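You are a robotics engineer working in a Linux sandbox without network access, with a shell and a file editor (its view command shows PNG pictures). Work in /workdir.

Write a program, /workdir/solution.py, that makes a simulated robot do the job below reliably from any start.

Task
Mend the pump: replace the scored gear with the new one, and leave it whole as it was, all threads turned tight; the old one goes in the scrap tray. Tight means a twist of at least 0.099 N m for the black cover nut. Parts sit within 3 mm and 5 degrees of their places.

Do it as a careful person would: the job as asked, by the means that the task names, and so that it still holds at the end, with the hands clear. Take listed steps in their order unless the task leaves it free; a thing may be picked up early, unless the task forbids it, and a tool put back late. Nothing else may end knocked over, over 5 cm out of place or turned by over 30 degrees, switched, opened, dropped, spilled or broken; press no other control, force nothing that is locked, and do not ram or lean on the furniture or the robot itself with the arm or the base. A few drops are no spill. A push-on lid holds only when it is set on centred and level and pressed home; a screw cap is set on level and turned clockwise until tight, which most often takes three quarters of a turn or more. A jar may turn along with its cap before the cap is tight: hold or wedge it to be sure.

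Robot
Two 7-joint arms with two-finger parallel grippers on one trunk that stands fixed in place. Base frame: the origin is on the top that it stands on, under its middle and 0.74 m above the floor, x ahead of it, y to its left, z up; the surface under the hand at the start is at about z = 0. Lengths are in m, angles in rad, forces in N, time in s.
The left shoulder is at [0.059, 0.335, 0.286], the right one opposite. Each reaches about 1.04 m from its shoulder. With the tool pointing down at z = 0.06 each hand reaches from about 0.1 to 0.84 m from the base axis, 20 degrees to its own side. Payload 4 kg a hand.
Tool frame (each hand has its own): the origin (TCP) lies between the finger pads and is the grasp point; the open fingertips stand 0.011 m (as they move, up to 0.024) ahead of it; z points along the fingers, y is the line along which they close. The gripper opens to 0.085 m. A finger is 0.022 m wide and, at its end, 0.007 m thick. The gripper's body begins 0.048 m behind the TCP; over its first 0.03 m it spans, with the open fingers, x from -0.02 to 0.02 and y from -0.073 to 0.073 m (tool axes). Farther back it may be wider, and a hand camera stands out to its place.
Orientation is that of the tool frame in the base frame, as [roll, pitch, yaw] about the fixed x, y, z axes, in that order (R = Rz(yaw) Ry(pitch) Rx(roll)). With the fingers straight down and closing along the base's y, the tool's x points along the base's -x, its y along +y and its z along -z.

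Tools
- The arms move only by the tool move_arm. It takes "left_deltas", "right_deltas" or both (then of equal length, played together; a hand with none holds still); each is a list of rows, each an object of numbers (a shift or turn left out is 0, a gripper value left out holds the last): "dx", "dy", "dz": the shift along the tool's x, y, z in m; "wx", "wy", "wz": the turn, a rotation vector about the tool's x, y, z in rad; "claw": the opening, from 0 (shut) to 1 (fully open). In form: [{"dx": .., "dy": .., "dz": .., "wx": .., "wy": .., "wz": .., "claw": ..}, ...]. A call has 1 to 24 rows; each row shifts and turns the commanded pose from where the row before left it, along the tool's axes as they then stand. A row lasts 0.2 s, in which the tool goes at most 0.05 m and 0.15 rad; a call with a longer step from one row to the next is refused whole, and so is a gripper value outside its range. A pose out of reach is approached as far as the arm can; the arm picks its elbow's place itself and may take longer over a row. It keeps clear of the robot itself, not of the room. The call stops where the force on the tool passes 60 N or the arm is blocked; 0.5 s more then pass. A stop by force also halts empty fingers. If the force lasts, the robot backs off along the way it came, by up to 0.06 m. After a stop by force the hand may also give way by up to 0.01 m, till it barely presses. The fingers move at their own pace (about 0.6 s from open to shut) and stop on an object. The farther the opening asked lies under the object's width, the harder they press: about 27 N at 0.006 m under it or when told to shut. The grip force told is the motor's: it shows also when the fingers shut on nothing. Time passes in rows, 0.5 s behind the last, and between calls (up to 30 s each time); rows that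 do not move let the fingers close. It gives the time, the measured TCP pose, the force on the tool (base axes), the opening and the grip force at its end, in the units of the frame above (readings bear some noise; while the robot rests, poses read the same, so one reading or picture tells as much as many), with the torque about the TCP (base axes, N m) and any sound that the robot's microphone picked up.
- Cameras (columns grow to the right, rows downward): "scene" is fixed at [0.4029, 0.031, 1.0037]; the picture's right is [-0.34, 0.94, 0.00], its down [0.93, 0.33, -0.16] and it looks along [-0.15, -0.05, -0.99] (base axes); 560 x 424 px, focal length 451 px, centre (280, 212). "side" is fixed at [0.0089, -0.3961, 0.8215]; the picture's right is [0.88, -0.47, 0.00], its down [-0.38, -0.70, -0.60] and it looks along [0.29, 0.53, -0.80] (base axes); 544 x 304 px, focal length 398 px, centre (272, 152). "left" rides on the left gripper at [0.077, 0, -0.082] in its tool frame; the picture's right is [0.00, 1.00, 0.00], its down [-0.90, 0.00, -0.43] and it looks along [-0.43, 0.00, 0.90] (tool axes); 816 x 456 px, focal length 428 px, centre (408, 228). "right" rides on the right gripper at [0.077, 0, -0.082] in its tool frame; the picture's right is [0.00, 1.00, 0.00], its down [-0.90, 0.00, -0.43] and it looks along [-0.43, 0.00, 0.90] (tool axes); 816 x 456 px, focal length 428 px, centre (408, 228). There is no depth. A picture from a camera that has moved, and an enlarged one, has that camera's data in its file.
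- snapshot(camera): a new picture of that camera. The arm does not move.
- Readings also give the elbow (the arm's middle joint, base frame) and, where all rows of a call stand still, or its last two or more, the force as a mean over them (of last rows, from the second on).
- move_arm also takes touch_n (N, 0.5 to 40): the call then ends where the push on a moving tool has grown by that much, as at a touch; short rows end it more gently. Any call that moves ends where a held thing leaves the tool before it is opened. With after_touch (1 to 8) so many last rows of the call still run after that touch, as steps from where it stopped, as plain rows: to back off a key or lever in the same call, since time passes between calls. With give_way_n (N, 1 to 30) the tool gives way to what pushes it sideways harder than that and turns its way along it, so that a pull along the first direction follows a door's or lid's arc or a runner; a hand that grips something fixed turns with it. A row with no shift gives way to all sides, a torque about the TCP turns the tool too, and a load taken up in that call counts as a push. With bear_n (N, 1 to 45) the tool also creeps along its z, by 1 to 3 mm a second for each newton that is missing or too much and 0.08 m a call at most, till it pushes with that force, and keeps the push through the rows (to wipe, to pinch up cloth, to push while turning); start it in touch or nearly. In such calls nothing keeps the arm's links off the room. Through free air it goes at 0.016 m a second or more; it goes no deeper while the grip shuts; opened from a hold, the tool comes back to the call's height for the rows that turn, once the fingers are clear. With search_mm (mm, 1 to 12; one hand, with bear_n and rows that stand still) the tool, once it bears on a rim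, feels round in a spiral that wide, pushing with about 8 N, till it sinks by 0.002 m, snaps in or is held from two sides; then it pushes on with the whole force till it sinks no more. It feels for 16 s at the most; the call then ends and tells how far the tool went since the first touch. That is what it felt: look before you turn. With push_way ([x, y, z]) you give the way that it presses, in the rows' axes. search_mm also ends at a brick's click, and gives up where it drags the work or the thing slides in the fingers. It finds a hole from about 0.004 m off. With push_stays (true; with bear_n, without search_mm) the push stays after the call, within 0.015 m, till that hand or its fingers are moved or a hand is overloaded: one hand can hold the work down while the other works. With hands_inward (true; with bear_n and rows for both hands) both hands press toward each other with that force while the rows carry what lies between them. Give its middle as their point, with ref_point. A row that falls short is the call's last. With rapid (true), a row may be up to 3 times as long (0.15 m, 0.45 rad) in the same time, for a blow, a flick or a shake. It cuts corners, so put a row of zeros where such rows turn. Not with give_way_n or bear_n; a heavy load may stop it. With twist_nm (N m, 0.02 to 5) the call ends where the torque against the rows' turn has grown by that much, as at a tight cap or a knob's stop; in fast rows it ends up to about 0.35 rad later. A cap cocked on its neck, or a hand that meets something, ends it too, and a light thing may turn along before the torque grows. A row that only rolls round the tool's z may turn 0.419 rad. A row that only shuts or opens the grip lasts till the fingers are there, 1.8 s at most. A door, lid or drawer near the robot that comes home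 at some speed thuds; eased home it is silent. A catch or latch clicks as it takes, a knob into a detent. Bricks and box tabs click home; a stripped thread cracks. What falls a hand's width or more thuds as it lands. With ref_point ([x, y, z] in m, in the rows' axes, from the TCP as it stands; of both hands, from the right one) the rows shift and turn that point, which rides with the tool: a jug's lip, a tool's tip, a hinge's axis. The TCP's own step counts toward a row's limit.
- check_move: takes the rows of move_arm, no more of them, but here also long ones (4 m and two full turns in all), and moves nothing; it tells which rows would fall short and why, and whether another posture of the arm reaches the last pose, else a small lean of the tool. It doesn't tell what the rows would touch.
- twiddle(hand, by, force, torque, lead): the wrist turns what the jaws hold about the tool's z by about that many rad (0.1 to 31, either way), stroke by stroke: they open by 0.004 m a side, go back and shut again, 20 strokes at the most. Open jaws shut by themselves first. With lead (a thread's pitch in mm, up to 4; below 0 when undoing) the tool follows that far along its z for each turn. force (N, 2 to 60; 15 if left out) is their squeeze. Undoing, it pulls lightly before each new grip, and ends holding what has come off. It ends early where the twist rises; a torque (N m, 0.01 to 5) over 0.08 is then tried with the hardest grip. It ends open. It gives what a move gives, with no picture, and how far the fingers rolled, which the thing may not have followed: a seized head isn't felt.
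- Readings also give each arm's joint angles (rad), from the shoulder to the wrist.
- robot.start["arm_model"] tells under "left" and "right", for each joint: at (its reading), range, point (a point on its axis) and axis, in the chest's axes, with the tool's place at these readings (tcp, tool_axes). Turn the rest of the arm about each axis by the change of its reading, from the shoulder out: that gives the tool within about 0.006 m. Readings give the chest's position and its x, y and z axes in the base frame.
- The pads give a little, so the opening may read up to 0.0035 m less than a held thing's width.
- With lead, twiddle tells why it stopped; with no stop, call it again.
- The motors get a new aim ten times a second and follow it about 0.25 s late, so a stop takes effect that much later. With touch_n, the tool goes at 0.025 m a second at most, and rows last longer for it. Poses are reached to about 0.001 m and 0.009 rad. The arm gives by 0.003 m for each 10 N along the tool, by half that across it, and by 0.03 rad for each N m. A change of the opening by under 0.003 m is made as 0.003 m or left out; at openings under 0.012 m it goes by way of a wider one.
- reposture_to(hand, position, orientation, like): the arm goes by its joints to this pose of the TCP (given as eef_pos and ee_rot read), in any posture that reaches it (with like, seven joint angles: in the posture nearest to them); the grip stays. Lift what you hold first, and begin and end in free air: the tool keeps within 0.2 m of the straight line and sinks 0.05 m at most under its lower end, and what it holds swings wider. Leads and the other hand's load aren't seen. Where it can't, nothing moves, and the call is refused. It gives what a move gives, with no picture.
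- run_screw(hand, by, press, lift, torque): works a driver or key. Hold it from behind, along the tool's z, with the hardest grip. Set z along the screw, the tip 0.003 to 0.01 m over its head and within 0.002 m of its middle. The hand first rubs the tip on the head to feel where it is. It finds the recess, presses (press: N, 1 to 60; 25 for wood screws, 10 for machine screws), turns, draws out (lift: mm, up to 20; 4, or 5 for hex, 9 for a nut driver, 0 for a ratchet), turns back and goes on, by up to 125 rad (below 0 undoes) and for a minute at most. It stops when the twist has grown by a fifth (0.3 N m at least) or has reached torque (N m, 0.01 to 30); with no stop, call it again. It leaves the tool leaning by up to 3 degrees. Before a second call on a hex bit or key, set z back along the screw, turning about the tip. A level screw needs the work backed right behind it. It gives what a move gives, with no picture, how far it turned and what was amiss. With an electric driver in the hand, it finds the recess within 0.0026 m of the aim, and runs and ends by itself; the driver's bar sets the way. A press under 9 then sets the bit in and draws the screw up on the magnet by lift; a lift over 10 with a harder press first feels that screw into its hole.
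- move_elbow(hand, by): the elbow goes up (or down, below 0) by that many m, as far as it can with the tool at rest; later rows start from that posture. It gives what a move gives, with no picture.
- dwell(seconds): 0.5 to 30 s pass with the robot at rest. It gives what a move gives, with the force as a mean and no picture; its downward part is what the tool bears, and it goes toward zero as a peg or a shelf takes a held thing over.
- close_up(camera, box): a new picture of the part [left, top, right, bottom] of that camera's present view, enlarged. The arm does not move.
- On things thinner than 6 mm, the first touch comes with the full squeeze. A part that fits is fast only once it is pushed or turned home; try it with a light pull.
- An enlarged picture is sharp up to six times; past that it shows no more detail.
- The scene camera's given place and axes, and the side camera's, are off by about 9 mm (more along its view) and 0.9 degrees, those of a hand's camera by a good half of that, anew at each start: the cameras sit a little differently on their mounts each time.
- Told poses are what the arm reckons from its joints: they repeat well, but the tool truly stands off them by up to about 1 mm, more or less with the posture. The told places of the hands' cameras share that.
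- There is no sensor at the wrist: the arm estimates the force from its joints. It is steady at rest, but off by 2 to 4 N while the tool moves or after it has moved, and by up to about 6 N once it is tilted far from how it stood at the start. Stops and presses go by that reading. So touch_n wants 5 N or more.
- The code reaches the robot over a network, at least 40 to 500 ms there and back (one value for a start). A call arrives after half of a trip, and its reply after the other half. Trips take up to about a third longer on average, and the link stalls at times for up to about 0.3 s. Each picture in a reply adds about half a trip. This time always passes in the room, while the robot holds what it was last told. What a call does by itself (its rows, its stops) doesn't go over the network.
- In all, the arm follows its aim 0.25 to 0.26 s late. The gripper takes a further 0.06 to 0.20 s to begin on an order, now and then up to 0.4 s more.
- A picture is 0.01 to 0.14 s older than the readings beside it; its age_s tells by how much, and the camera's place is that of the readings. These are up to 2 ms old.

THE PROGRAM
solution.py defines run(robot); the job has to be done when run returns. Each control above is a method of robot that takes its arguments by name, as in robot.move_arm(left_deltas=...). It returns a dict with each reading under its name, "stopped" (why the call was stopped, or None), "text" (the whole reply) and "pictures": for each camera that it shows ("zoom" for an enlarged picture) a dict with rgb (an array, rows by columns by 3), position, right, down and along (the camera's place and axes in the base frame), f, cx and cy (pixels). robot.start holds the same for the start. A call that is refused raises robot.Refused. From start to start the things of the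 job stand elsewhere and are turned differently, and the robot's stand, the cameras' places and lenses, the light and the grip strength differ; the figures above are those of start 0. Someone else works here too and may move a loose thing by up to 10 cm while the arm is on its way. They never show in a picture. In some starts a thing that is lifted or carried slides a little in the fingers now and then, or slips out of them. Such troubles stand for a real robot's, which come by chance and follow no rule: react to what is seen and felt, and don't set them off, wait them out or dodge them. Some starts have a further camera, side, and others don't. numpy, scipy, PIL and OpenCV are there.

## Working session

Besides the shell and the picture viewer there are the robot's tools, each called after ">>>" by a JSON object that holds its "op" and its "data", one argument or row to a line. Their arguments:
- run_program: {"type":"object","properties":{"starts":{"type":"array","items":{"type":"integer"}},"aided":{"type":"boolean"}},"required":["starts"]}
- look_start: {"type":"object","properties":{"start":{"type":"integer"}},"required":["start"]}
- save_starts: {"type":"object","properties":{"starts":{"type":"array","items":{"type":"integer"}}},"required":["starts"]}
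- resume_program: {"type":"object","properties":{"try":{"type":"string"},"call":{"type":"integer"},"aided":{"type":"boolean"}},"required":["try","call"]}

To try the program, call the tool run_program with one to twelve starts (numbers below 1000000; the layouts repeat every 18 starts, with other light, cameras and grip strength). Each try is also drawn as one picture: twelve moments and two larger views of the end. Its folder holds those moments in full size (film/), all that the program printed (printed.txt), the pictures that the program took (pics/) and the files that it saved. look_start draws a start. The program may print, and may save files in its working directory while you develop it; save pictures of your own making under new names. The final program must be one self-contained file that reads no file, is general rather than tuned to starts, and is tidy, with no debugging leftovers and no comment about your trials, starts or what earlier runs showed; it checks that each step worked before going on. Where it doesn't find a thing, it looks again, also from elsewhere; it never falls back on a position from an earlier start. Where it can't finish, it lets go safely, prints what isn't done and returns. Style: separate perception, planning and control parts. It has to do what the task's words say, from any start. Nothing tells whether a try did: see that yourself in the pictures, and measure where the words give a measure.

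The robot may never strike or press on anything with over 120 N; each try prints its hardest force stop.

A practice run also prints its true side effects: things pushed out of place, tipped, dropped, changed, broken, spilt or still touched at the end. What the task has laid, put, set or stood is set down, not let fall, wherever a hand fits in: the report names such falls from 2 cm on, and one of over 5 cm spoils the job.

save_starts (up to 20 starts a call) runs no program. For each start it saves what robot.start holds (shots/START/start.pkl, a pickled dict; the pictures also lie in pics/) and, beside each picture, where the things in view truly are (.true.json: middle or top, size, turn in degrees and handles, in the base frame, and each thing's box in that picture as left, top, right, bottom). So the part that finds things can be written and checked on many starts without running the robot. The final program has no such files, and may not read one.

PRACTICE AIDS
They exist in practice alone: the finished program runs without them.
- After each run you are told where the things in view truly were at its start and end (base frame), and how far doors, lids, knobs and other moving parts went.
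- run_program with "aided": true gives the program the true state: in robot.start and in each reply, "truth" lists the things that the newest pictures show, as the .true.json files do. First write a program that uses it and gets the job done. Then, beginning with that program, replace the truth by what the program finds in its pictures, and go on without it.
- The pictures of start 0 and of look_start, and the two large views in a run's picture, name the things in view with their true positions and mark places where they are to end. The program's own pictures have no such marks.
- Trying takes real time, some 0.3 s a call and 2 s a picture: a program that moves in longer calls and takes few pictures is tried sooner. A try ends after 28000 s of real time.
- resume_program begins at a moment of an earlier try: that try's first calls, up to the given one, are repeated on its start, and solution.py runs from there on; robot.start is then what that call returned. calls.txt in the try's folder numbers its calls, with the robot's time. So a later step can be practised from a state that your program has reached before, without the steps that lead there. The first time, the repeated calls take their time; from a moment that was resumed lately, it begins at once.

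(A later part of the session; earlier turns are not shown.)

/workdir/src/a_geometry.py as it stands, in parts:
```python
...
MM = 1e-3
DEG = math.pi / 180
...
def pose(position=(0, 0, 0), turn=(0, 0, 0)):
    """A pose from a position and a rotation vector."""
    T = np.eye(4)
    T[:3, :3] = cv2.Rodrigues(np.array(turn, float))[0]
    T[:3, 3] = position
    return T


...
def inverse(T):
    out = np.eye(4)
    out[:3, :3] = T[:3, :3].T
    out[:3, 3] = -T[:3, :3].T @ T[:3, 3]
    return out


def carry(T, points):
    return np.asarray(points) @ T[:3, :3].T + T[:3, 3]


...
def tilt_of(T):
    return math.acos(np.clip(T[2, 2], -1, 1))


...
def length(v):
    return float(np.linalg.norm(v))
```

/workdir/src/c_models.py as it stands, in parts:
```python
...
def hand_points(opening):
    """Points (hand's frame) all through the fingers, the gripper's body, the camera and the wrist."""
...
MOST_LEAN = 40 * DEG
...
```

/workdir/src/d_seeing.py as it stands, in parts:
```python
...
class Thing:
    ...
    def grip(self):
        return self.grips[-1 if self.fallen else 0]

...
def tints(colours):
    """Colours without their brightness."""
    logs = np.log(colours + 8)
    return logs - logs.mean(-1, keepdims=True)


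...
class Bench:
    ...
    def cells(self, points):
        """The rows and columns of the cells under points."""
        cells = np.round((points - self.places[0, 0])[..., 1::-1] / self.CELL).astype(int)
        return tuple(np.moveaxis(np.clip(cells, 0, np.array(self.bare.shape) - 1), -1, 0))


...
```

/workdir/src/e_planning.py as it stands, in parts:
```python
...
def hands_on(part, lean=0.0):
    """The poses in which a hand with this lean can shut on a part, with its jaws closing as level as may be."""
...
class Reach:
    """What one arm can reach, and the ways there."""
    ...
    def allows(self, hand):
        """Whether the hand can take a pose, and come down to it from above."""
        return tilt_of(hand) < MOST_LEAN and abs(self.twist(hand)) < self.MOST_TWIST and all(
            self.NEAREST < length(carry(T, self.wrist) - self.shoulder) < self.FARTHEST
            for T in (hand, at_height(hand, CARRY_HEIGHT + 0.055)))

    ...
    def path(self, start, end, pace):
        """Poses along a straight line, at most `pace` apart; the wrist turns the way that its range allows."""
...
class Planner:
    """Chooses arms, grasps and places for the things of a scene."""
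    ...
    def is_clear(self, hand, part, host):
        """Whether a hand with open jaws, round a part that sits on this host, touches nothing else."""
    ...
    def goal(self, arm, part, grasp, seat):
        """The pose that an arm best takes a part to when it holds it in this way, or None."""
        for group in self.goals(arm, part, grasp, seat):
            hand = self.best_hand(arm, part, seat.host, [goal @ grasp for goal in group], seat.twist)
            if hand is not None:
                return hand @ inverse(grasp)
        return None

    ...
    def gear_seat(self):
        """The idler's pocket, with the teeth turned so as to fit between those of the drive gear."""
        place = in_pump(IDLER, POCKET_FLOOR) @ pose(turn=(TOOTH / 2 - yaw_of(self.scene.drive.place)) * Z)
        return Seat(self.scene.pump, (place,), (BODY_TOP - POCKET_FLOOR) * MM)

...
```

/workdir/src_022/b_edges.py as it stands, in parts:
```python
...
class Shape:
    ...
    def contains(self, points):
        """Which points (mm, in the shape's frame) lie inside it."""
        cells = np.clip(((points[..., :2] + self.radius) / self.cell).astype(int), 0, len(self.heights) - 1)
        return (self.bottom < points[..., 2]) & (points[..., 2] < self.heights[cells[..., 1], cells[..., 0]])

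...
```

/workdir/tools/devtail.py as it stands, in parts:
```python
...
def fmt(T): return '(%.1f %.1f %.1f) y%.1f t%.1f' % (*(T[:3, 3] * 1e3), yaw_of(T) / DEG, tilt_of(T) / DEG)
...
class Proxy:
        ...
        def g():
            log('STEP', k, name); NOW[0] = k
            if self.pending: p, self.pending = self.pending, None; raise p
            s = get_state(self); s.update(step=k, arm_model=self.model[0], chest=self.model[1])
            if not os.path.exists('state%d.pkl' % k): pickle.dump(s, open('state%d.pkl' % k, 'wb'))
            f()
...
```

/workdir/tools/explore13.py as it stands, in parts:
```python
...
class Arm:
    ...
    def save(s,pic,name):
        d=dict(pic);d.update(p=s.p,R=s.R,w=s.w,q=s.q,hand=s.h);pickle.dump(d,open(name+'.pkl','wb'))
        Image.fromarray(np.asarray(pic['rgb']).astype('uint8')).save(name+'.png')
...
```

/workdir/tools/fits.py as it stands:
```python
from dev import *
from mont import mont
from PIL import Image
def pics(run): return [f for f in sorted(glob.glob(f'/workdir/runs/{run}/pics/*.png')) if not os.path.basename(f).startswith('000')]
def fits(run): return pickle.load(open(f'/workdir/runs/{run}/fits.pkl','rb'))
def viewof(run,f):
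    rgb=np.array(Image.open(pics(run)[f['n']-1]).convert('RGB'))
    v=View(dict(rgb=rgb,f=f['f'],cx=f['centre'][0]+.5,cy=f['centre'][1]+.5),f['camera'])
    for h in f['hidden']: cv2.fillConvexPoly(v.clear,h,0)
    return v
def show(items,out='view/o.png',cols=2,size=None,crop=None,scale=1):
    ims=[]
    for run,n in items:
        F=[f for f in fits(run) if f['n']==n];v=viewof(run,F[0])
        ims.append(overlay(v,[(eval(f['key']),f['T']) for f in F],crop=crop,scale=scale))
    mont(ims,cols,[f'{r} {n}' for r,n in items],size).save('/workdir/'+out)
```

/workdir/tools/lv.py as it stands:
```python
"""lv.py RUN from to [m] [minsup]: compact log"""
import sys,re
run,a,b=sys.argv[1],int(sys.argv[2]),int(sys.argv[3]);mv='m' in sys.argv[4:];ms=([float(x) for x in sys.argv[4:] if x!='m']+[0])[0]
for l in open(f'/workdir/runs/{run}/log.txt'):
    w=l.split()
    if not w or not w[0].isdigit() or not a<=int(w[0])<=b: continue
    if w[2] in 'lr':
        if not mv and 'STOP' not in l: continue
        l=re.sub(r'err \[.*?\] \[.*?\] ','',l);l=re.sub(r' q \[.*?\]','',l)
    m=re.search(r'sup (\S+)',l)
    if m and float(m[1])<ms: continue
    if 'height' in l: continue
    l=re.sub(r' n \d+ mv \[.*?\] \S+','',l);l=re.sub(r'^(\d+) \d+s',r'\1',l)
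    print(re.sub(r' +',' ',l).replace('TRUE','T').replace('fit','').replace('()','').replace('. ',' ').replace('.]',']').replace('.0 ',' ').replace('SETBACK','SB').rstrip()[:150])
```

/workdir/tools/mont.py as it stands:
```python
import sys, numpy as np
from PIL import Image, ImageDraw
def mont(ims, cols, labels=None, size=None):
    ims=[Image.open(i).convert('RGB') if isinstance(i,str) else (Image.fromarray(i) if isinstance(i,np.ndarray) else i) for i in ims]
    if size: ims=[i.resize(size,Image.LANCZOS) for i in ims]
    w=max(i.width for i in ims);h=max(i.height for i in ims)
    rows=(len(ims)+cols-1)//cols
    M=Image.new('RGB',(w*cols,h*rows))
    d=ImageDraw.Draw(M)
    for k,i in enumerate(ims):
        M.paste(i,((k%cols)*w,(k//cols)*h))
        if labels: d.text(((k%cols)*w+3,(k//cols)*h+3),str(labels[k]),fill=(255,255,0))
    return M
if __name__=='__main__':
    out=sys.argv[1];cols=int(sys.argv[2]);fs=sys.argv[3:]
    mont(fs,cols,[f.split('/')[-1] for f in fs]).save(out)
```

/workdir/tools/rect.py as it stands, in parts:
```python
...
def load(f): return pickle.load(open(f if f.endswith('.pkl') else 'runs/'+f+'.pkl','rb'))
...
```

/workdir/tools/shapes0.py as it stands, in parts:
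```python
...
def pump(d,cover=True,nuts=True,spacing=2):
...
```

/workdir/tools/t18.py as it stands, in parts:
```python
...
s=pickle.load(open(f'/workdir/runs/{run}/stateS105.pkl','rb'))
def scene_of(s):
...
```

>>> {"op": "run_program", "data": {
  "starts": [52,53,54,57,58,59],
  "aided": true
}}

```text
start 52: the program ran to its end; ended at 807 s after 370 calls; force stops 0; side effects: idler new is still touched; picture: runs/024_start52/film.png
truly, at the start (base frame, m): drive gear middle [0.223, -0.11, 0.075], turned -72.0 degrees; new gear middle [0.137, 0.13, 0.037], turned -15.0 degrees; gear cover middle [0.223, -0.085, 0.082], turned -90.0 degrees; black cover nut middle [0.223, -0.038, 0.082], turned -90.0 degrees; black cover nut middle [0.185, -0.132, 0.082], turned -90.0 degrees; black cover nut middle [0.261, -0.132, 0.082], turned -90.0 degrees; scrap tray top [0.269, -0.281, 0.004], turned -87.0 degrees; gear pump leaflet middle [0.528, -0.034, 0.133], turned -90.0 degrees; crane pump handle middle [0.751, -0.281, 0.374], turned to -0.0 degrees (shut 0.0, open 40.0); blue work t-shirt middle [0.194, -0.564, 0.039], its own corners (two of the hem, then the upper outer ends) [[0.075, -0.508, 0.002], [0.15, -0.541, 0.002], [0.175, -0.63, 0.001], [0.126, -0.436, 0.001]], the middle of its top edge [0.313, -0.586, 0.002], 14% lying open; gear pump body middle [0.223, -0.089, 0.051], turned -90.0 degrees; oil pump board middle [0.223, -0.089, 0.011], turned -90.0 degrees; crane release valve middle [0.826, -0.206, 0.18], turned to 0.0 degrees (shut 0.0, open 90.0)
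truly, at the end (base frame, m): drive gear middle [0.224, -0.11, 0.075], turned -72.0 degrees; new gear middle [0.204, 0.271, 0.14], turned 53.0 degrees; gear cover middle [0.364, -0.085, 0.014], turned -90.0 degrees; black cover nut middle [0.367, -0.188, 0.006], turned 30.0 degrees; black cover nut middle [0.379, 0.019, 0.006], turned -90.0 degrees; black cover nut middle [0.38, 0.071, 0.006], turned -90.0 degrees; scored gear middle [0.269, -0.281, 0.027], turned -87.0 degrees; scrap tray top [0.269, -0.281, 0.004], turned -87.0 degrees; gear board middle [0.226, 0.104, 0.007], turned -90.0 degrees; folded work t-shirt middle [0.445, 0.363, 0.029], turned -89.0 degrees; folded work t-shirt middle [0.438, 0.361, 0.009], turned -91.0 degrees; gear pump body middle [0.224, -0.089, 0.051], turned -90.0 degrees; oil pump board middle [0.224, -0.089, 0.011], turned -90.0 degrees; gear pump leaflet middle [0.528, -0.034, 0.133], turned -90.0 degrees
truly, parts that move: crane pump handle turns from 0 (shut) to 40 (open) degrees: -0 at the start, -0 to -0 on the way, -0 at the end; crane release valve turns from 0 (shut) to 90 (open) degrees: 0 at the start, 0 to 0 on the way, 0 at the end
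Setback: the cover has left the fingers.
Setback: the scored gear has left the fingers.
Setback: there is no place within reach for the scored gear.
Setback: there is no place within reach for the scored gear.
Setback: the pump is not where it was.
Setback: the right hand did not get where it was sent.
Setback: the pump is not where it was.
Setback: the right hand did not get where it was sent.
Setback: the pump is not where it was.
Setback: the right hand did not get where it was sent.
Setback: the right hand did not get where it was sent.
Setback: the pump is not where it was.
Setback: the right hand did not get where it was sent.
Setback: the right hand did not get where it was sent.
Setback: the pump is not where it was.
Setback: the right hand did not get where it was sent.
Stopped: the right hand did not get where it was sent. Not done: fitting the new gear, putting the cover back, putting the first nut back.
Setback: the right hand did not get where it was sent.
Setback: the right hand did not get where it was sent.
Setback: the right hand did not get where it was sent.
Setback: the right hand did not get where it was sent.
Setback: the right hand did not get where it was sent.
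Setback: the right hand did not get where it was sent.
Setback: the right hand did not get where it was sent.
Setback: the right hand did not get where it was sent.
Setback: the right hand did not get where it was sent.
Setback: the right hand did not get where it was sent.
Setback: the right hand did not get where it was sent.
Setback: the right hand did not get where it was sent.
The hands are not clear: the right hand did not get where it was sent.

start 53: the program ran to its end; ended at 871 s after 411 calls; force stops 0; side effects: none; picture: runs/024_start53/film.png
truly, at the start (base frame, m): drive gear middle [0.294, 0.031, 0.075], turned -72.0 degrees; new gear middle [0.251, 0.241, 0.037], turned -177.0 degrees; gear cover middle [0.294, 0.056, 0.082], turned -90.0 degrees; black cover nut middle [0.294, 0.103, 0.082], turned -90.0 degrees; black cover nut middle [0.256, 0.009, 0.082], turned -90.0 degrees; black cover nut middle [0.332, 0.009, 0.082], turned -90.0 degrees; scrap tray top [0.332, -0.168, 0.004], turned -100.0 degrees; gear pump leaflet middle [0.599, 0.108, 0.133], turned -90.0 degrees; gear pump body middle [0.294, 0.052, 0.051], turned -90.0 degrees; scrap tray middle [0.332, -0.168, 0.015], turned -100.0 degrees; crane pump handle middle [0.822, -0.14, 0.374], turned to -0.0 degrees (shut 0.0, open 40.0); gear board middle [0.296, 0.245, 0.007], turned -90.0 degrees; oil pump board middle [0.294, 0.052, 0.011], turned -90.0 degrees; blue work t-shirt middle [0.265, -0.423, 0.039], its own corners (two of the hem, then the upper outer ends) [[0.145, -0.367, 0.002], [0.22, -0.399, 0.002], [0.245, -0.489, 0.001], [0.197, -0.295, 0.001]], the middle of its top edge [0.384, -0.445, 0.002], 14% lying open
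truly, at the end (base frame, m): drive gear middle [0.294, 0.03, 0.075], turned -71.0 degrees; new gear middle [0.299, 0.068, 0.082], turned 177.0 degrees; gear cover middle [0.436, 0.053, 0.014], turned -90.0 degrees; black cover nut middle [0.415, -0.046, 0.006], turned 30.0 degrees; black cover nut middle [0.217, -0.091, 0.006], turned 30.0 degrees; black cover nut middle [0.446, -0.094, 0.006], turned 30.0 degrees; scored gear middle [0.332, -0.168, 0.027], turned -65.0 degrees; scrap tray top [0.332, -0.168, 0.004], turned -100.0 degrees; blue work t-shirt middle [0.265, -0.423, 0.039], its own corners (two of the hem, then the upper outer ends) [[0.145, -0.367, 0.002], [0.22, -0.399, 0.002], [0.245, -0.489, 0.001], [0.197, -0.295, 0.001]], the middle of its top edge [0.384, -0.445, 0.002], 14% lying open; folded work t-shirt middle [0.516, 0.505, 0.029], turned -89.0 degrees
truly, parts that move: crane pump handle turns from 0 (shut) to 40 (open) degrees: -0 at the start, -0 to -0 on the way, -0 at the end
Setback: the cover has left the fingers.
Setback: the scored gear has left the fingers.
Setback: the scrap tray is not where it was.
Setback: the pump is not where it was.
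Setback: the new gear has left the fingers.
Setback: no hand gets at both the new gear and its place.
Setback: no hand gets at both the new gear and its place.
Setback: no hand gets at both the new gear and its place.
Setback: no hand gets at both the new gear and its place.
Setback: no hand gets at both the new gear and its place.
Setback: no hand gets at both the new gear and its place.
Setback: no hand gets at both the new gear and its place.
Setback: no hand gets at both the new gear and its place.
Setback: no hand gets at both the new gear and its place.
Setback: no hand gets at both the new gear and its place.
Stopped: no hand gets at both the new gear and its place. Not done: fitting the new gear, putting the cover back, putting the first nut back.

start 54: the program ran to its end; ended at 1929 s after 705 calls; force stops 0; side effects: none; picture: runs/024_start54/film.png
truly, at the start (base frame, m): drive gear middle [0.294, 0.031, 0.075], turned -72.0 degrees; new gear middle [0.22, 0.214, 0.037], turned 87.0 degrees; gear cover middle [0.294, 0.056, 0.082], turned -90.0 degrees; black cover nut middle [0.294, 0.103, 0.082], turned -90.0 degrees; black cover nut middle [0.256, 0.009, 0.082], turned -90.0 degrees; black cover nut middle [0.332, 0.009, 0.082], turned -90.0 degrees; scrap tray top [0.339, -0.168, 0.004], turned -79.0 degrees; gear pump leaflet middle [0.599, 0.108, 0.133], turned -90.0 degrees; gear pump body middle [0.294, 0.052, 0.051], turned -90.0 degrees; gear board middle [0.296, 0.245, 0.007], turned -90.0 degrees; scrap tray middle [0.339, -0.168, 0.015], turned -79.0 degrees; oil pump board middle [0.294, 0.052, 0.011], turned -90.0 degrees; blue work t-shirt middle [0.265, -0.423, 0.039], its own corners (two of the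 hem, then the upper outer ends) [[0.145, -0.367, 0.002], [0.22, -0.399, 0.002], [0.245, -0.489, 0.001], [0.197, -0.295, 0.001]], the middle of its top edge [0.384, -0.445, 0.002], 14% lying open; folded work t-shirt middle [0.516, 0.505, 0.029], turned -89.0 degrees; folded work t-shirt middle [0.508, 0.503, 0.009], turned -91.0 degrees
truly, at the end (base frame, m): drive gear middle [0.294, 0.031, 0.075], turned -69.0 degrees; new gear middle [0.294, 0.063, 0.067], turned -130.0 degrees; gear cover middle [0.294, 0.056, 0.082], turned -90.0 degrees; black cover nut middle [0.294, 0.103, 0.082], turned 158.0 degrees; black cover nut middle [0.23, -0.094, 0.006], turned 30.0 degrees; black cover nut middle [0.403, 0.135, 0.006], turned 30.0 degrees; scored gear middle [0.34, -0.168, 0.027], turned -152.0 degrees; scrap tray top [0.339, -0.168, 0.004], turned -79.0 degrees; blue work t-shirt middle [0.265, -0.423, 0.039], its own corners (two of the hem, then the upper outer ends) [[0.145, -0.367, 0.002], [0.22, -0.399, 0.002], [0.245, -0.489, 0.001], [0.197, -0.295, 0.001]], the middle of its top edge [0.384, -0.445, 0.002], 14% lying open; folded work t-shirt middle [0.516, 0.505, 0.029], turned -89.0 degrees
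Setback: the cover has left the fingers.
Setback: the cover has left the fingers.
Setback: the scored gear has left the fingers.
Setback: the scrap tray is not where it was.
Setback: the scored gear is not where it was.
Setback: the pump is not where it was.
Setback: the new gear has left the fingers.
Setback: no hand gets at both the cover and its place.
Setback: no hand gets at both the cover and its place.
Setback: no hand gets at both the cover and its place.
Setback: the cover is not where it was.
Setback: the cover has left the fingers.
Setback: the first nut has left the fingers.
The pump is mended.

start 57: the program ran to its end; ended at 820 s after 368 calls; force stops 0; side effects: none; picture: runs/024_start57/film.png
truly, at the start (base frame, m): drive gear middle [0.294, -0.039, 0.075], turned -72.0 degrees; new gear middle [0.25, 0.219, 0.037], turned 163.0 degrees; gear cover middle [0.294, -0.015, 0.082], turned -90.0 degrees; black cover nut middle [0.294, 0.033, 0.082], turned -90.0 degrees; black cover nut middle [0.256, -0.061, 0.082], turned -90.0 degrees; black cover nut middle [0.332, -0.061, 0.082], turned -90.0 degrees; scrap tray top [0.325, -0.243, 0.004], turned -89.0 degrees; gear pump leaflet middle [0.599, 0.037, 0.133], turned -90.0 degrees; gear board middle [0.296, 0.175, 0.007], turned -90.0 degrees; gear pump body middle [0.294, -0.018, 0.051], turned -90.0 degrees; blue work t-shirt middle [0.265, -0.494, 0.039], its own corners (two of the hem, then the upper outer ends) [[0.145, -0.437, 0.002], [0.22, -0.47, 0.002], [0.245, -0.56, 0.001], [0.197, -0.366, 0.001]], the middle of its top edge [0.384, -0.515, 0.002], 14% lying open; oil pump board middle [0.294, -0.018, 0.011], turned -90.0 degrees; scrap tray middle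 [0.325, -0.243, 0.015], turned -89.0 degrees; crane pump handle middle [0.822, -0.21, 0.374], turned to -0.0 degrees (shut 0.0, open 40.0); folded work t-shirt middle [0.516, 0.434, 0.029], turned -89.0 degrees; folded work t-shirt middle [0.508, 0.432, 0.009], turned -91.0 degrees
truly, at the end (base frame, m): drive gear middle [0.294, -0.038, 0.075], turned -72.0 degrees; new gear middle [0.25, 0.219, 0.037], turned 163.0 degrees; gear cover middle [0.298, -0.011, 0.107], turned -90.0 degrees; black cover nut middle [0.419, -0.118, 0.006], turned 30.0 degrees; black cover nut middle [0.211, -0.166, 0.006], turned 30.0 degrees; black cover nut middle [0.451, 0.089, 0.006], turned -90.0 degrees; scrap tray top [0.325, -0.243, 0.004], turned -89.0 degrees; folded work t-shirt middle [0.516, 0.434, 0.029], turned -89.0 degrees; blue work t-shirt middle [0.265, -0.494, 0.039], its own corners (two of the hem, then the upper outer ends) [[0.145, -0.437, 0.002], [0.22, -0.47, 0.002], [0.245, -0.56, 0.001], [0.197, -0.366, 0.001]], the middle of its top edge [0.384, -0.515, 0.002], 14% lying open; folded work t-shirt middle [0.508, 0.432, 0.009], turned -91.0 degrees
truly, parts that move: crane pump handle turns from 0 (shut) to 40 (open) degrees: -0 at the start, -0 to -0 on the way, -0 at the end
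Setback: the cover has left the fingers.
Stopped: the cover is nowhere to be seen. Not done: taking off the cover, scrapping the scored gear, fitting the new gear, putting the cover back, putting the first nut back.

start 58: the program ran to its end; ended at 1545 s after 618 calls; force stops 0; side effects: none; picture: runs/024_start58/film.png
truly, at the start (base frame, m): drive gear middle [0.294, -0.039, 0.075], turned -72.0 degrees; new gear middle [0.2, 0.168, 0.037], turned 67.0 degrees; gear cover middle [0.294, -0.015, 0.082], turned -90.0 degrees; black cover nut middle [0.294, 0.033, 0.082], turned -90.0 degrees; black cover nut middle [0.256, -0.061, 0.082], turned -90.0 degrees; black cover nut middle [0.332, -0.061, 0.082], turned -90.0 degrees; scrap tray top [0.297, -0.247, 0.004], turned -116.0 degrees; gear pump body middle [0.294, -0.018, 0.051], turned -90.0 degrees; gear pump leaflet middle [0.599, 0.037, 0.133], turned -90.0 degrees; gear board middle [0.296, 0.175, 0.007], turned -90.0 degrees; oil pump board middle [0.294, -0.018, 0.011], turned -90.0 degrees; blue work t-shirt middle [0.265, -0.494, 0.039], its own corners (two of the hem, then the upper outer ends) [[0.145, -0.437, 0.002], [0.22, -0.47, 0.002], [0.245, -0.56, 0.001], [0.197, -0.366, 0.001]], the middle of its top edge [0.384, -0.515, 0.002], 14% lying open; scrap tray middle [0.297, -0.247, 0.015], turned -116.0 degrees; crane pump handle middle [0.822, -0.21, 0.374], turned to -0.0 degrees (shut 0.0, open 40.0)
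truly, at the end (base frame, m): drive gear middle [0.294, -0.041, 0.075], turned -70.0 degrees; new gear middle [0.294, -0.008, 0.067], turned 160.0 degrees; gear cover middle [0.294, -0.015, 0.082], turned -90.0 degrees; black cover nut middle [0.294, 0.032, 0.082], turned 158.0 degrees; black cover nut middle [0.365, -0.167, 0.006], turned 30.0 degrees; black cover nut middle [0.202, -0.16, 0.006], turned 30.0 degrees; scored gear middle [0.297, -0.248, 0.027], turned -80.0 degrees; scrap tray top [0.297, -0.247, 0.004], turned -116.0 degrees; folded work t-shirt middle [0.516, 0.434, 0.029], turned -89.0 degrees; folded work t-shirt middle [0.508, 0.432, 0.009], turned -91.0 degrees; blue work t-shirt middle [0.265, -0.494, 0.039], its own corners (two of the hem, then the upper outer ends) [[0.145, -0.437, 0.002], [0.22, -0.47, 0.002], [0.245, -0.56, 0.001], [0.197, -0.366, 0.001]], the middle of its top edge [0.384, -0.515, 0.002], 14% lying open; crane pump handle middle [0.822, -0.21, 0.374], turned to -0.0 degrees (shut 0.0, open 40.0)
truly, parts that move: crane pump handle turns from 0 (shut) to 40 (open) degrees: -0 at the start, -0 to -0 on the way, -0 at the end
Setback: the cover has left the fingers.
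Setback: the scored gear has left the fingers.
Setback: the scrap tray is not where it was.
Setback: the scored gear has left the fingers.
Setback: the pump is not where it was.
Setback: the new gear has left the fingers.
Setback: no hand gets at both the cover and its place.
Setback: no hand gets at both the cover and its place.
Setback: no hand gets at both the cover and its place.
Setback: the cover is not where it was.
Setback: the cover has left the fingers.
Setback: the first nut has left the fingers.
The pump is mended.

start 59: the program ran to its end; ended at 928 s after 407 calls; force stops 0; side effects: none; picture: runs/024_start59/film.png
truly, at the start (base frame, m): drive gear middle [0.223, -0.11, 0.075], turned -72.0 degrees; new gear middle [0.147, 0.151, 0.037], turned 88.0 degrees; gear cover middle [0.223, -0.085, 0.082], turned -90.0 degrees; black cover nut middle [0.223, -0.038, 0.082], turned -90.0 degrees; scrap tray top [0.265, -0.312, 0.004], turned -118.0 degrees; gear pump leaflet middle [0.528, -0.034, 0.133], turned -90.0 degrees; gear pump body middle [0.223, -0.089, 0.051], turned -90.0 degrees; blue work t-shirt middle [0.194, -0.564, 0.039], its own corners (two of the hem, then the upper outer ends) [[0.075, -0.508, 0.002], [0.15, -0.541, 0.002], [0.175, -0.63, 0.001], [0.126, -0.436, 0.001]], the middle of its top edge [0.313, -0.586, 0.002], 14% lying open; oil pump board middle [0.223, -0.089, 0.011], turned -90.0 degrees; scrap tray middle [0.265, -0.312, 0.015], turned -118.0 degrees; crane pump handle middle [0.751, -0.281, 0.374], turned to -0.0 degrees (shut 0.0, open 40.0); gear board middle [0.226, 0.104, 0.007], turned -90.0 degrees
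truly, at the end (base frame, m): drive gear middle [0.223, -0.111, 0.075], turned -72.0 degrees; new gear middle [0.228, -0.07, 0.079], turned 133.0 degrees; gear cover middle [0.364, -0.088, 0.014], turned -90.0 degrees; black cover nut middle [0.346, -0.187, 0.006], turned 30.0 degrees; black cover nut middle [0.379, 0.017, 0.006], turned -90.0 degrees; black cover nut middle [0.319, -0.229, 0.006], turned 30.0 degrees; scored gear middle [0.266, -0.312, 0.027], turned -82.0 degrees; scrap tray top [0.265, -0.312, 0.004], turned -118.0 degrees; crane pump handle middle [0.751, -0.281, 0.374], turned to -0.0 degrees (shut 0.0, open 40.0); folded work t-shirt middle [0.445, 0.363, 0.029], turned -89.0 degrees; folded work t-shirt middle [0.438, 0.361, 0.009], turned -91.0 degrees
truly, parts that move: crane pump handle turns from 0 (shut) to 40 (open) degrees: -0 at the start, -0 to -0 on the way, -0 at the end
Setback: the cover has left the fingers.
Setback: the scored gear has left the fingers.
Setback: there is no place within reach for the scored gear.
Setback: there is no place within reach for the scored gear.
Setback: the pump is not where it was.
Setback: the new gear has left the fingers.
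Setback: no hand gets at both the new gear and its place.
Setback: no hand gets at both the new gear and its place.
Setback: no hand gets at both the new gear and its place.
Setback: no hand gets at both the new gear and its place.
Setback: no hand gets at both the new gear and its place.
Setback: no hand gets at both the new gear and its place.
Setback: no hand gets at both the new gear and its place.
Setback: no hand gets at both the new gear and its place.
Setback: no hand gets at both the new gear and its place.
Setback: no hand gets at both the new gear and its place.
Stopped: no hand gets at both the new gear and its place. Not done: fitting the new gear, putting the cover back, putting the first nut back.
```

```bash
cd /workdir; n=$(grep -m1 "SETBACK the cover has left" runs/024_start57/log.txt | cut -d' ' -f1); python tools/lv.py 024_start57 $((n-3)) $((n+60)) 0.3 | head -40; echo; n=$(grep -m1 "SETBACK the right hand did not" runs/024_start52/log.txt | cut -d' ' -f1); awk -v a=$((n-14)) -v b=$((n+8)) '$1>=a && $1<=b' runs/024_start52/log.txt | cut -c1-170
```

```text
220 DROP cover (294.3 -22.8 108.1) y-0 t0.5
223 SB the cover has left the fingers
229 loose#70 cover (293.1 -18.6 84.0) y-2 t5.2 sup 0.35 T [298 -11 107] -90 27
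245 loose#86 cover (282.2 -40.3 62.7) y103.5 t1.7 sup 0.37 T [298 -11 107] -90 27
254 loose#94 cover (293.7 -18.7 85.6) y-2 t8.4 sup 0.39 T [298 -11 107] -90 27
261 loose#101 cover (579.2 51.9 18.3) y-102.2 t6.8 sup 0.33 T [298 -11 107] -90 27
275 #114 cover (293.3 -18.5 68.8) y-0.2 t0 sup 0.46 T [298 -11 107] -90 27
276 loose#115 cover (292.8 -18.6 82.4) y-0 t0.3 sup 0.40 T [298 -11 107] -90 27

328 735s    fit#107 gear() (136.9 129.5 14.0) y20.7 t0.0 sup 0.86 n 809 mv [-0.3 -0.6  0. ] -0.1 TRUE [137. 130.  37.] -15.0 0
329 737s   r move 4  (137.4 129.2 90.8) y83.7 t0.1 err [ 0.5 -0.3 -0.2] [0 2 0] w 22.8 ff 0 F [ 1 -1  1] q [-0.3 -0.1]  
330 737s    fit#108 gear() (137.3 129.6 14.0) y20.7 t0.0 sup 0.82 n 743 mv [0.4 0.  0. ] -0.1 TRUE [137. 130.  37.] -15.0 0
331 739s   r move 5 tou 8 (137.3 130.2 65.9) y83.7 t0.1 err [ 0.   0.6 -0.1] [0 2 1] w 22.8 ff 0 F [-1 -1  1] q [-0.3 -0.2]  
332 741s   r move 2  (137.6 130.1 65.7) y83.7 t0.3 err [ 0.3  0.5 -0.3] [-1 -6  1] w 12.7 ff 36 F [ 1 -1  0] q [-0.3 -0.2]  
332 741s MISPLACE pump
333 743s   r move 5  (136.7 130.0 173.7) y83.6 t0.2 err [-0.6  0.4  0.9] [ 0 -4 -1] w 12.7 ff 36 F [ 0 -2 -1] q [-0.3 -0.1]  
334 745s   r move 8  (216.5 -125.8 173.0) y98.2 t0.2 err [-0.1 -0.   0.2] [-3  1 -3] w 12.7 ff 36 F [ 0  0 -2] q [-0.3  0.7]  
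335 745s    fit#109 pump(False) (207.6 -66.9 0.6) y15.7 t0.1 sup 0.19 n 459 mv [ 3.2 -1.6 -0.3] -1.6 TRUE [224. -89.  51.] -90.0 0
335 745s SETBACK the pump is not where it was
336 748s   r move 9  (382.2 129.4 172.6) y44.5 t0.4 err [-0.4  1.2 -0.2] [ 1 -2  2] w 12.7 ff 36 F [ 1 -2 -3] q [-0.1 -0.2]  
338 751s   r move 7  (202.0 236.8 173.5) y80.5 t0.3 err [-0.4  0.3  0.7] [-2  0  2] w 12.7 ff 36 F [ 2  0 -1] q [-0.2 -0. ]  
340 755s   r move 17  (409.9 -335.1 172.6) y8.4 t0.4 err [ 0.3 -0.9 -0.2] [-1 -3  1] w 12.7 ff 35 F [-1 -1 -2] q [0.3 0.3]  
342 760s   r move 19  (212.1 288.6 174.2) y144.3 t0.6 err [ 10.5 -37.9   1.4] [   5    3 -141] w 12.7 ff 36 F [ 1 -1 -4] q [-0.4  1. ]  
342 760s SETBACK the right hand did not get where it was sent
342 760s STEP 6 fitting the new gear
343 763s   r move 12  (215.9 -126.1 174.0) y98.3 t0.4 err [-0.7 -0.3  1.2] [-7 -3 -1] w 12.7 ff 36 F [ 1  0 -2] q [-0.3  0.7]  
344 763s    fit#113 pump(False) (209.1 -65.1 0.4) y14.8 t0.1 sup 0.16 n 462 mv [ 4.7  0.2 -0.5] -2.5 TRUE [224. -89.  51.] -90.0 0
344 763s SETBACK the pump is not where it was
345 768s   r move 17  (300.1 -410.8 173.9) y-27.7 t0.6 err [-1.3 -1.3  1.1] [-4  4 -1] w 12.7 ff 36 F [ 0 -1 -2] q [ 0.3 -0.1]  
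347 773s   r move 24  (208.8 282.3 173.6) y140.0 t0.6 err [  7.2 -50.2   0.8] [   5   -1 -217] w 12.7 ff 36 F [ 0 -2 -3] q [-0.6  0.9]  
347 773s SETBACK the right hand did not get where it was sent
347 773s STEP 6 fitting the new gear
348 776s   r move 12  (216.6 -126.7 174.5) y98.4 t0.6 err [ 0.  -0.9  1.7] [-8 -5  0] w 12.7 ff 36 F [ 0 -1  0] q [-0.5  0.7]  
349 776s    fit#115 pump(False) (207.5 -67.4 0.4) y15.6 t0.0 sup 0.20 n 461 mv [ 3.2 -2.2 -0.5] -1.7 TRUE [224. -89.  51.] -90.0 0
349 776s SETBACK the pump is not where it was
350 780s   r move 13  (204.2 270.2 173.9) y145.0 t0.4 err [  2.6 -62.3   1.1] [   3    3 -129] w 12.7 ff 36 F [-2 -1 -3] q [-0.6  0.9]  
350 780s SETBACK the right hand did not get where it was sent
```

```bash
cd /workdir/tools && cat > hov.py <<'E'
"""hov.py RUN n1 n2 ..: n-th pictures taken by the program"""
from fits import *
run=sys.argv[1];P=pics(run)
mont([P[int(n)-1] for n in sys.argv[2:]],3,[os.path.basename(P[int(n)-1]) for n in sys.argv[2:]],(490,274)).save('/workdir/view/o.png')
E
python hov.py 024_start52 110 111 112
```

```text
(no output)
```

View /workdir/view/o.png

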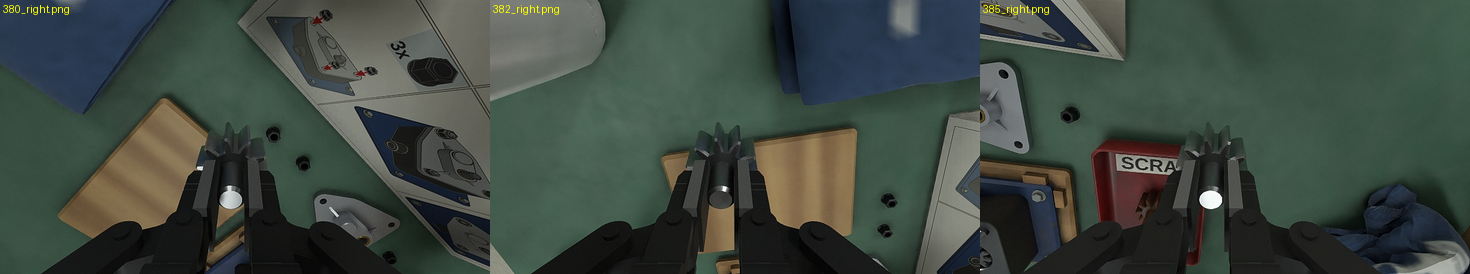

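```bash
cd /workdir/tools && cat > t20.py <<'E'
from dev import *
from PIL import Image
rows=[]
for d in sorted(glob.glob('/workdir/runs/02[2-4]_start*'))+sorted(glob.glob('/workdir/runs/019_start*')):
    out=[]
    for arm in ('left','right'):
        f=sorted(g for g in glob.glob(f'{d}/pics/*_{arm}.png') if not os.path.basename(g).startswith('000'))[0]
        t=tints(cv2.GaussianBlur(np.float32(Image.open(f).convert('RGB')),(0,0),2)); g=t[t.argmax(2)==1]; out.append(np.median(g,0))
    print(d[-11:],out[0],out[1],'%.2f'%(length(out[0]-out[1])/length(out[0])))
E
python t20.py
```

```text
022_start44 [-0.12   0.143 -0.023] [-0.127  0.15  -0.022] 0.05
022_start45 [-0.108  0.139 -0.03 ] [-0.104  0.147 -0.043] 0.09
022_start46 [-0.166  0.126  0.039] [-0.157  0.13   0.028] 0.07
022_start47 [-0.165  0.125  0.039] [-0.15   0.129  0.021] 0.12
022_start48 [-0.087  0.152 -0.064] [-0.084  0.158 -0.073] 0.06
022_start49 [-0.065  0.154 -0.09 ] [-0.047  0.144 -0.097] 0.12
022_start50 [-0.128  0.145 -0.018] [-0.12   0.152 -0.031] 0.09
022_start51 [-0.096  0.142 -0.047] [-0.158  0.151  0.006] 0.46
023_start52 [-0.044  0.12  -0.075] [-0.131  0.148 -0.018] 0.73
023_start53 [-0.137  0.14  -0.004] [-0.141  0.154 -0.012] 0.08
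023_start54 [-0.087  0.147 -0.06 ] [-0.117  0.144 -0.026] 0.25
023_start57 [-0.097  0.146 -0.05 ] [-0.106  0.142 -0.034] 0.10
024_start52 [-0.044  0.12  -0.075] [-0.131  0.148 -0.018] 0.73
024_start53 [-0.137  0.14  -0.004] [-0.141  0.154 -0.012] 0.08
024_start54 [-0.087  0.147 -0.06 ] [-0.117  0.144 -0.026] 0.25
024_start57 [-0.097  0.146 -0.05 ] [-0.106  0.142 -0.034] 0.10
024_start58 [-0.074  0.143 -0.07 ] [-0.103  0.149 -0.044] 0.23
024_start59 [-0.118  0.142 -0.024] [-0.095  0.153 -0.057] 0.22
019_start27 [-0.102  0.151 -0.048] [-0.098  0.145 -0.046] 0.04
019_start28 [-0.089  0.151 -0.062] [-0.068  0.149 -0.08 ] 0.15
019_start29 [-0.091  0.147 -0.056] [-0.086  0.154 -0.068] 0.08
019_start30 [-0.063  0.138 -0.074] [-0.089  0.149 -0.059] 0.19
019_start31 [-0.113  0.146 -0.033] [-0.118  0.146 -0.026] 0.04
019_start32 [-0.108  0.149 -0.04 ] [-0.099  0.141 -0.042] 0.06
019_start33 [-0.085  0.135 -0.05 ] [-0.119  0.14  -0.02 ] 0.28
019_start34 [-0.064  0.14  -0.076] [-0.123  0.153 -0.031] 0.44
019_start35 [-0.092  0.143 -0.05 ] [-0.093  0.139 -0.045] 0.04
019_start36 [-0.079  0.156 -0.076] [-0.103  0.153 -0.049] 0.19
```

```bash
cd /workdir/tools && cat > t21.py <<'E'
from t18 import *
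for run in ('024_start53','024_start59'):
    f=sorted(glob.glob(f'/workdir/runs/{run}/stateS*.pkl'),key=lambda f:int(f.split('S')[-1][:-4]))[-1]; s=pickle.load(open(f,'rb')); sc=scene_of(s); P=Planner(sc); g=sc.new_gear
    print(run,fmt(inverse(sc.pump.pose)@g.pose),'axis',g.pose[:3,2],g.fallen,g.host)
    st={'arm_model':s['arm_model'],'chest position':s['chest']}
    for name in ('left','right'):
        class arm: reach=Reach(st,name)
        for lean in g.grip.leans:
            H=hands_on(g,lean); al=[h for h in H if arm.reach.allows(h)]; cl=[h for h in al if P.is_clear(h,g,None)]
            go=[h for h in cl if P.goal(arm,g,inverse(g.pose)@h,P.gear_seat()) is not None]
            print('  ',name,round(lean/DEG),len(H),len(al),len(cl),len(go))
E
python t21.py; python - <<'E'
from fits import *
mont([pics('024_start57')[68],pics('024_start53')[-1],pics('024_start59')[-1]],3,None,(490,274)).save('/workdir/view/o.png')
E
```

```text
024_start53 (-6.4 8.1 62.6) yaw 41.1 tilt 41.1 axis [0.515 0.409 0.753] False None
   left 0 4 0 0 0
   left 15 4 2 0 0
   left -15 4 2 0 0
   left 30 4 2 0 0
   left -30 4 2 0 0
   right 0 4 0 0 0
   right 15 4 0 0 0
   right -15 4 2 0 0
   right 30 4 0 0 0
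   right -30 4 2 0 0
024_start59 (-4.2 1.6 69.1) yaw 78.8 tilt 62.5 axis [0.408 0.788 0.461] False None
   left 0 4 0 0 0
   left 15 4 0 0 0
   left -15 4 0 0 0
   left 30 4 2 0 0
   left -30 4 2 0 0
   right 0 4 0 0 0
   right 15 4 0 0 0
   right -15 4 0 0 0
   right 30 4 0 0 0
   right -30 4 2 0 0
```

View /workdir/view/o.png

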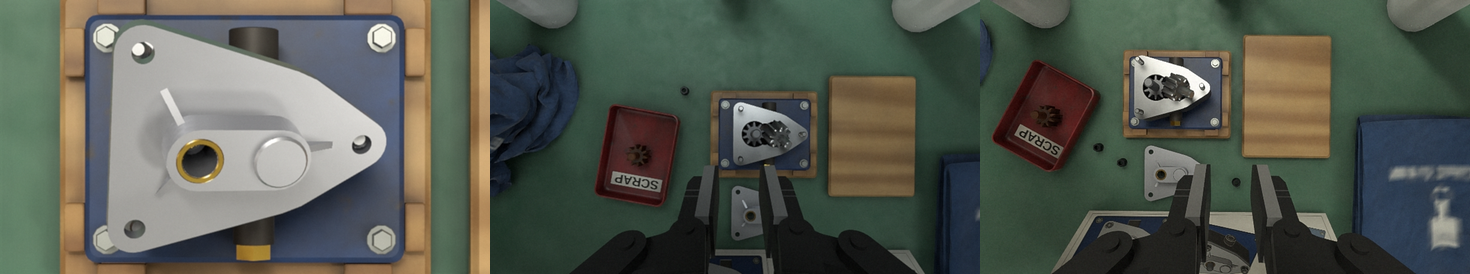

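```bash
cd /workdir/tools && cat > t21.py <<'E'
from t18 import *
for run in ('024_start53','024_start59'):
    f=sorted(glob.glob(f'/workdir/runs/{run}/stateS*.pkl'),key=lambda f:int(f.split('S')[-1][:-4]))[-1]; s=pickle.load(open(f,'rb')); sc=scene_of(s); P=Planner(sc); g=sc.new_gear
    for lean in (15*DEG,30*DEG,45*DEG):
        for h in hands_on(g,lean):
            if tilt_of(h)>MOST_LEAN: continue
            pts=carry(h,hand_points(g.grip.opening)); out=[]
            if np.any(sc.bench.heights[sc.bench.cells(pts)]>np.maximum(pts[:,2],.035)): out.append('foreign')
            for o in sc.things:
                if o is not g:
                    q=carry(inverse(o.pose),pts)/MM; c=o.shape.contains(q)
                    if c.any(): out.append((o.name,int(c.sum()),q[c].min(0).round(),q[c].max(0).round()))
            print(run[-2:],round(lean/DEG),'tilt %.0f slope %.2f'%(tilt_of(h)/DEG,h[2,1]),out)
E
python t21.py
```

```text
53 15 tilt 26 slope 0.08 [('pump', 3, array([-0., 49., 83.]), array([ 3., 51., 88.]))]
53 15 tilt 26 slope -0.03 [('pump', 1, array([-1., 50., 86.]), array([-1., 50., 86.]))]
53 30 tilt 12 slope 0.08 [('pump', 1, array([ 2., 50., 86.]), array([ 2., 50., 86.]))]
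53 30 tilt 11 slope -0.03 [('pump', 1, array([ 1., 51., 88.]), array([ 1., 51., 88.]))]
53 45 tilt 6 slope 0.08 [('pump', 1, array([ 3., 51., 87.]), array([ 3., 51., 87.]))]
53 45 tilt 4 slope -0.03 []
59 30 tilt 33 slope 0.03 [('pump', 9, array([-2., 47., 77.]), array([ 3., 53., 87.]))]
59 30 tilt 33 slope -0.11 [('pump', 4, array([-2., 49., 84.]), array([ 2., 52., 88.]))]
59 45 tilt 18 slope 0.03 [('pump', 10, array([-2., 47., 75.]), array([ 3., 52., 85.]))]
59 45 tilt 18 slope -0.11 [('pump', 6, array([-3., 48., 77.]), array([ 2., 52., 87.]))]
```

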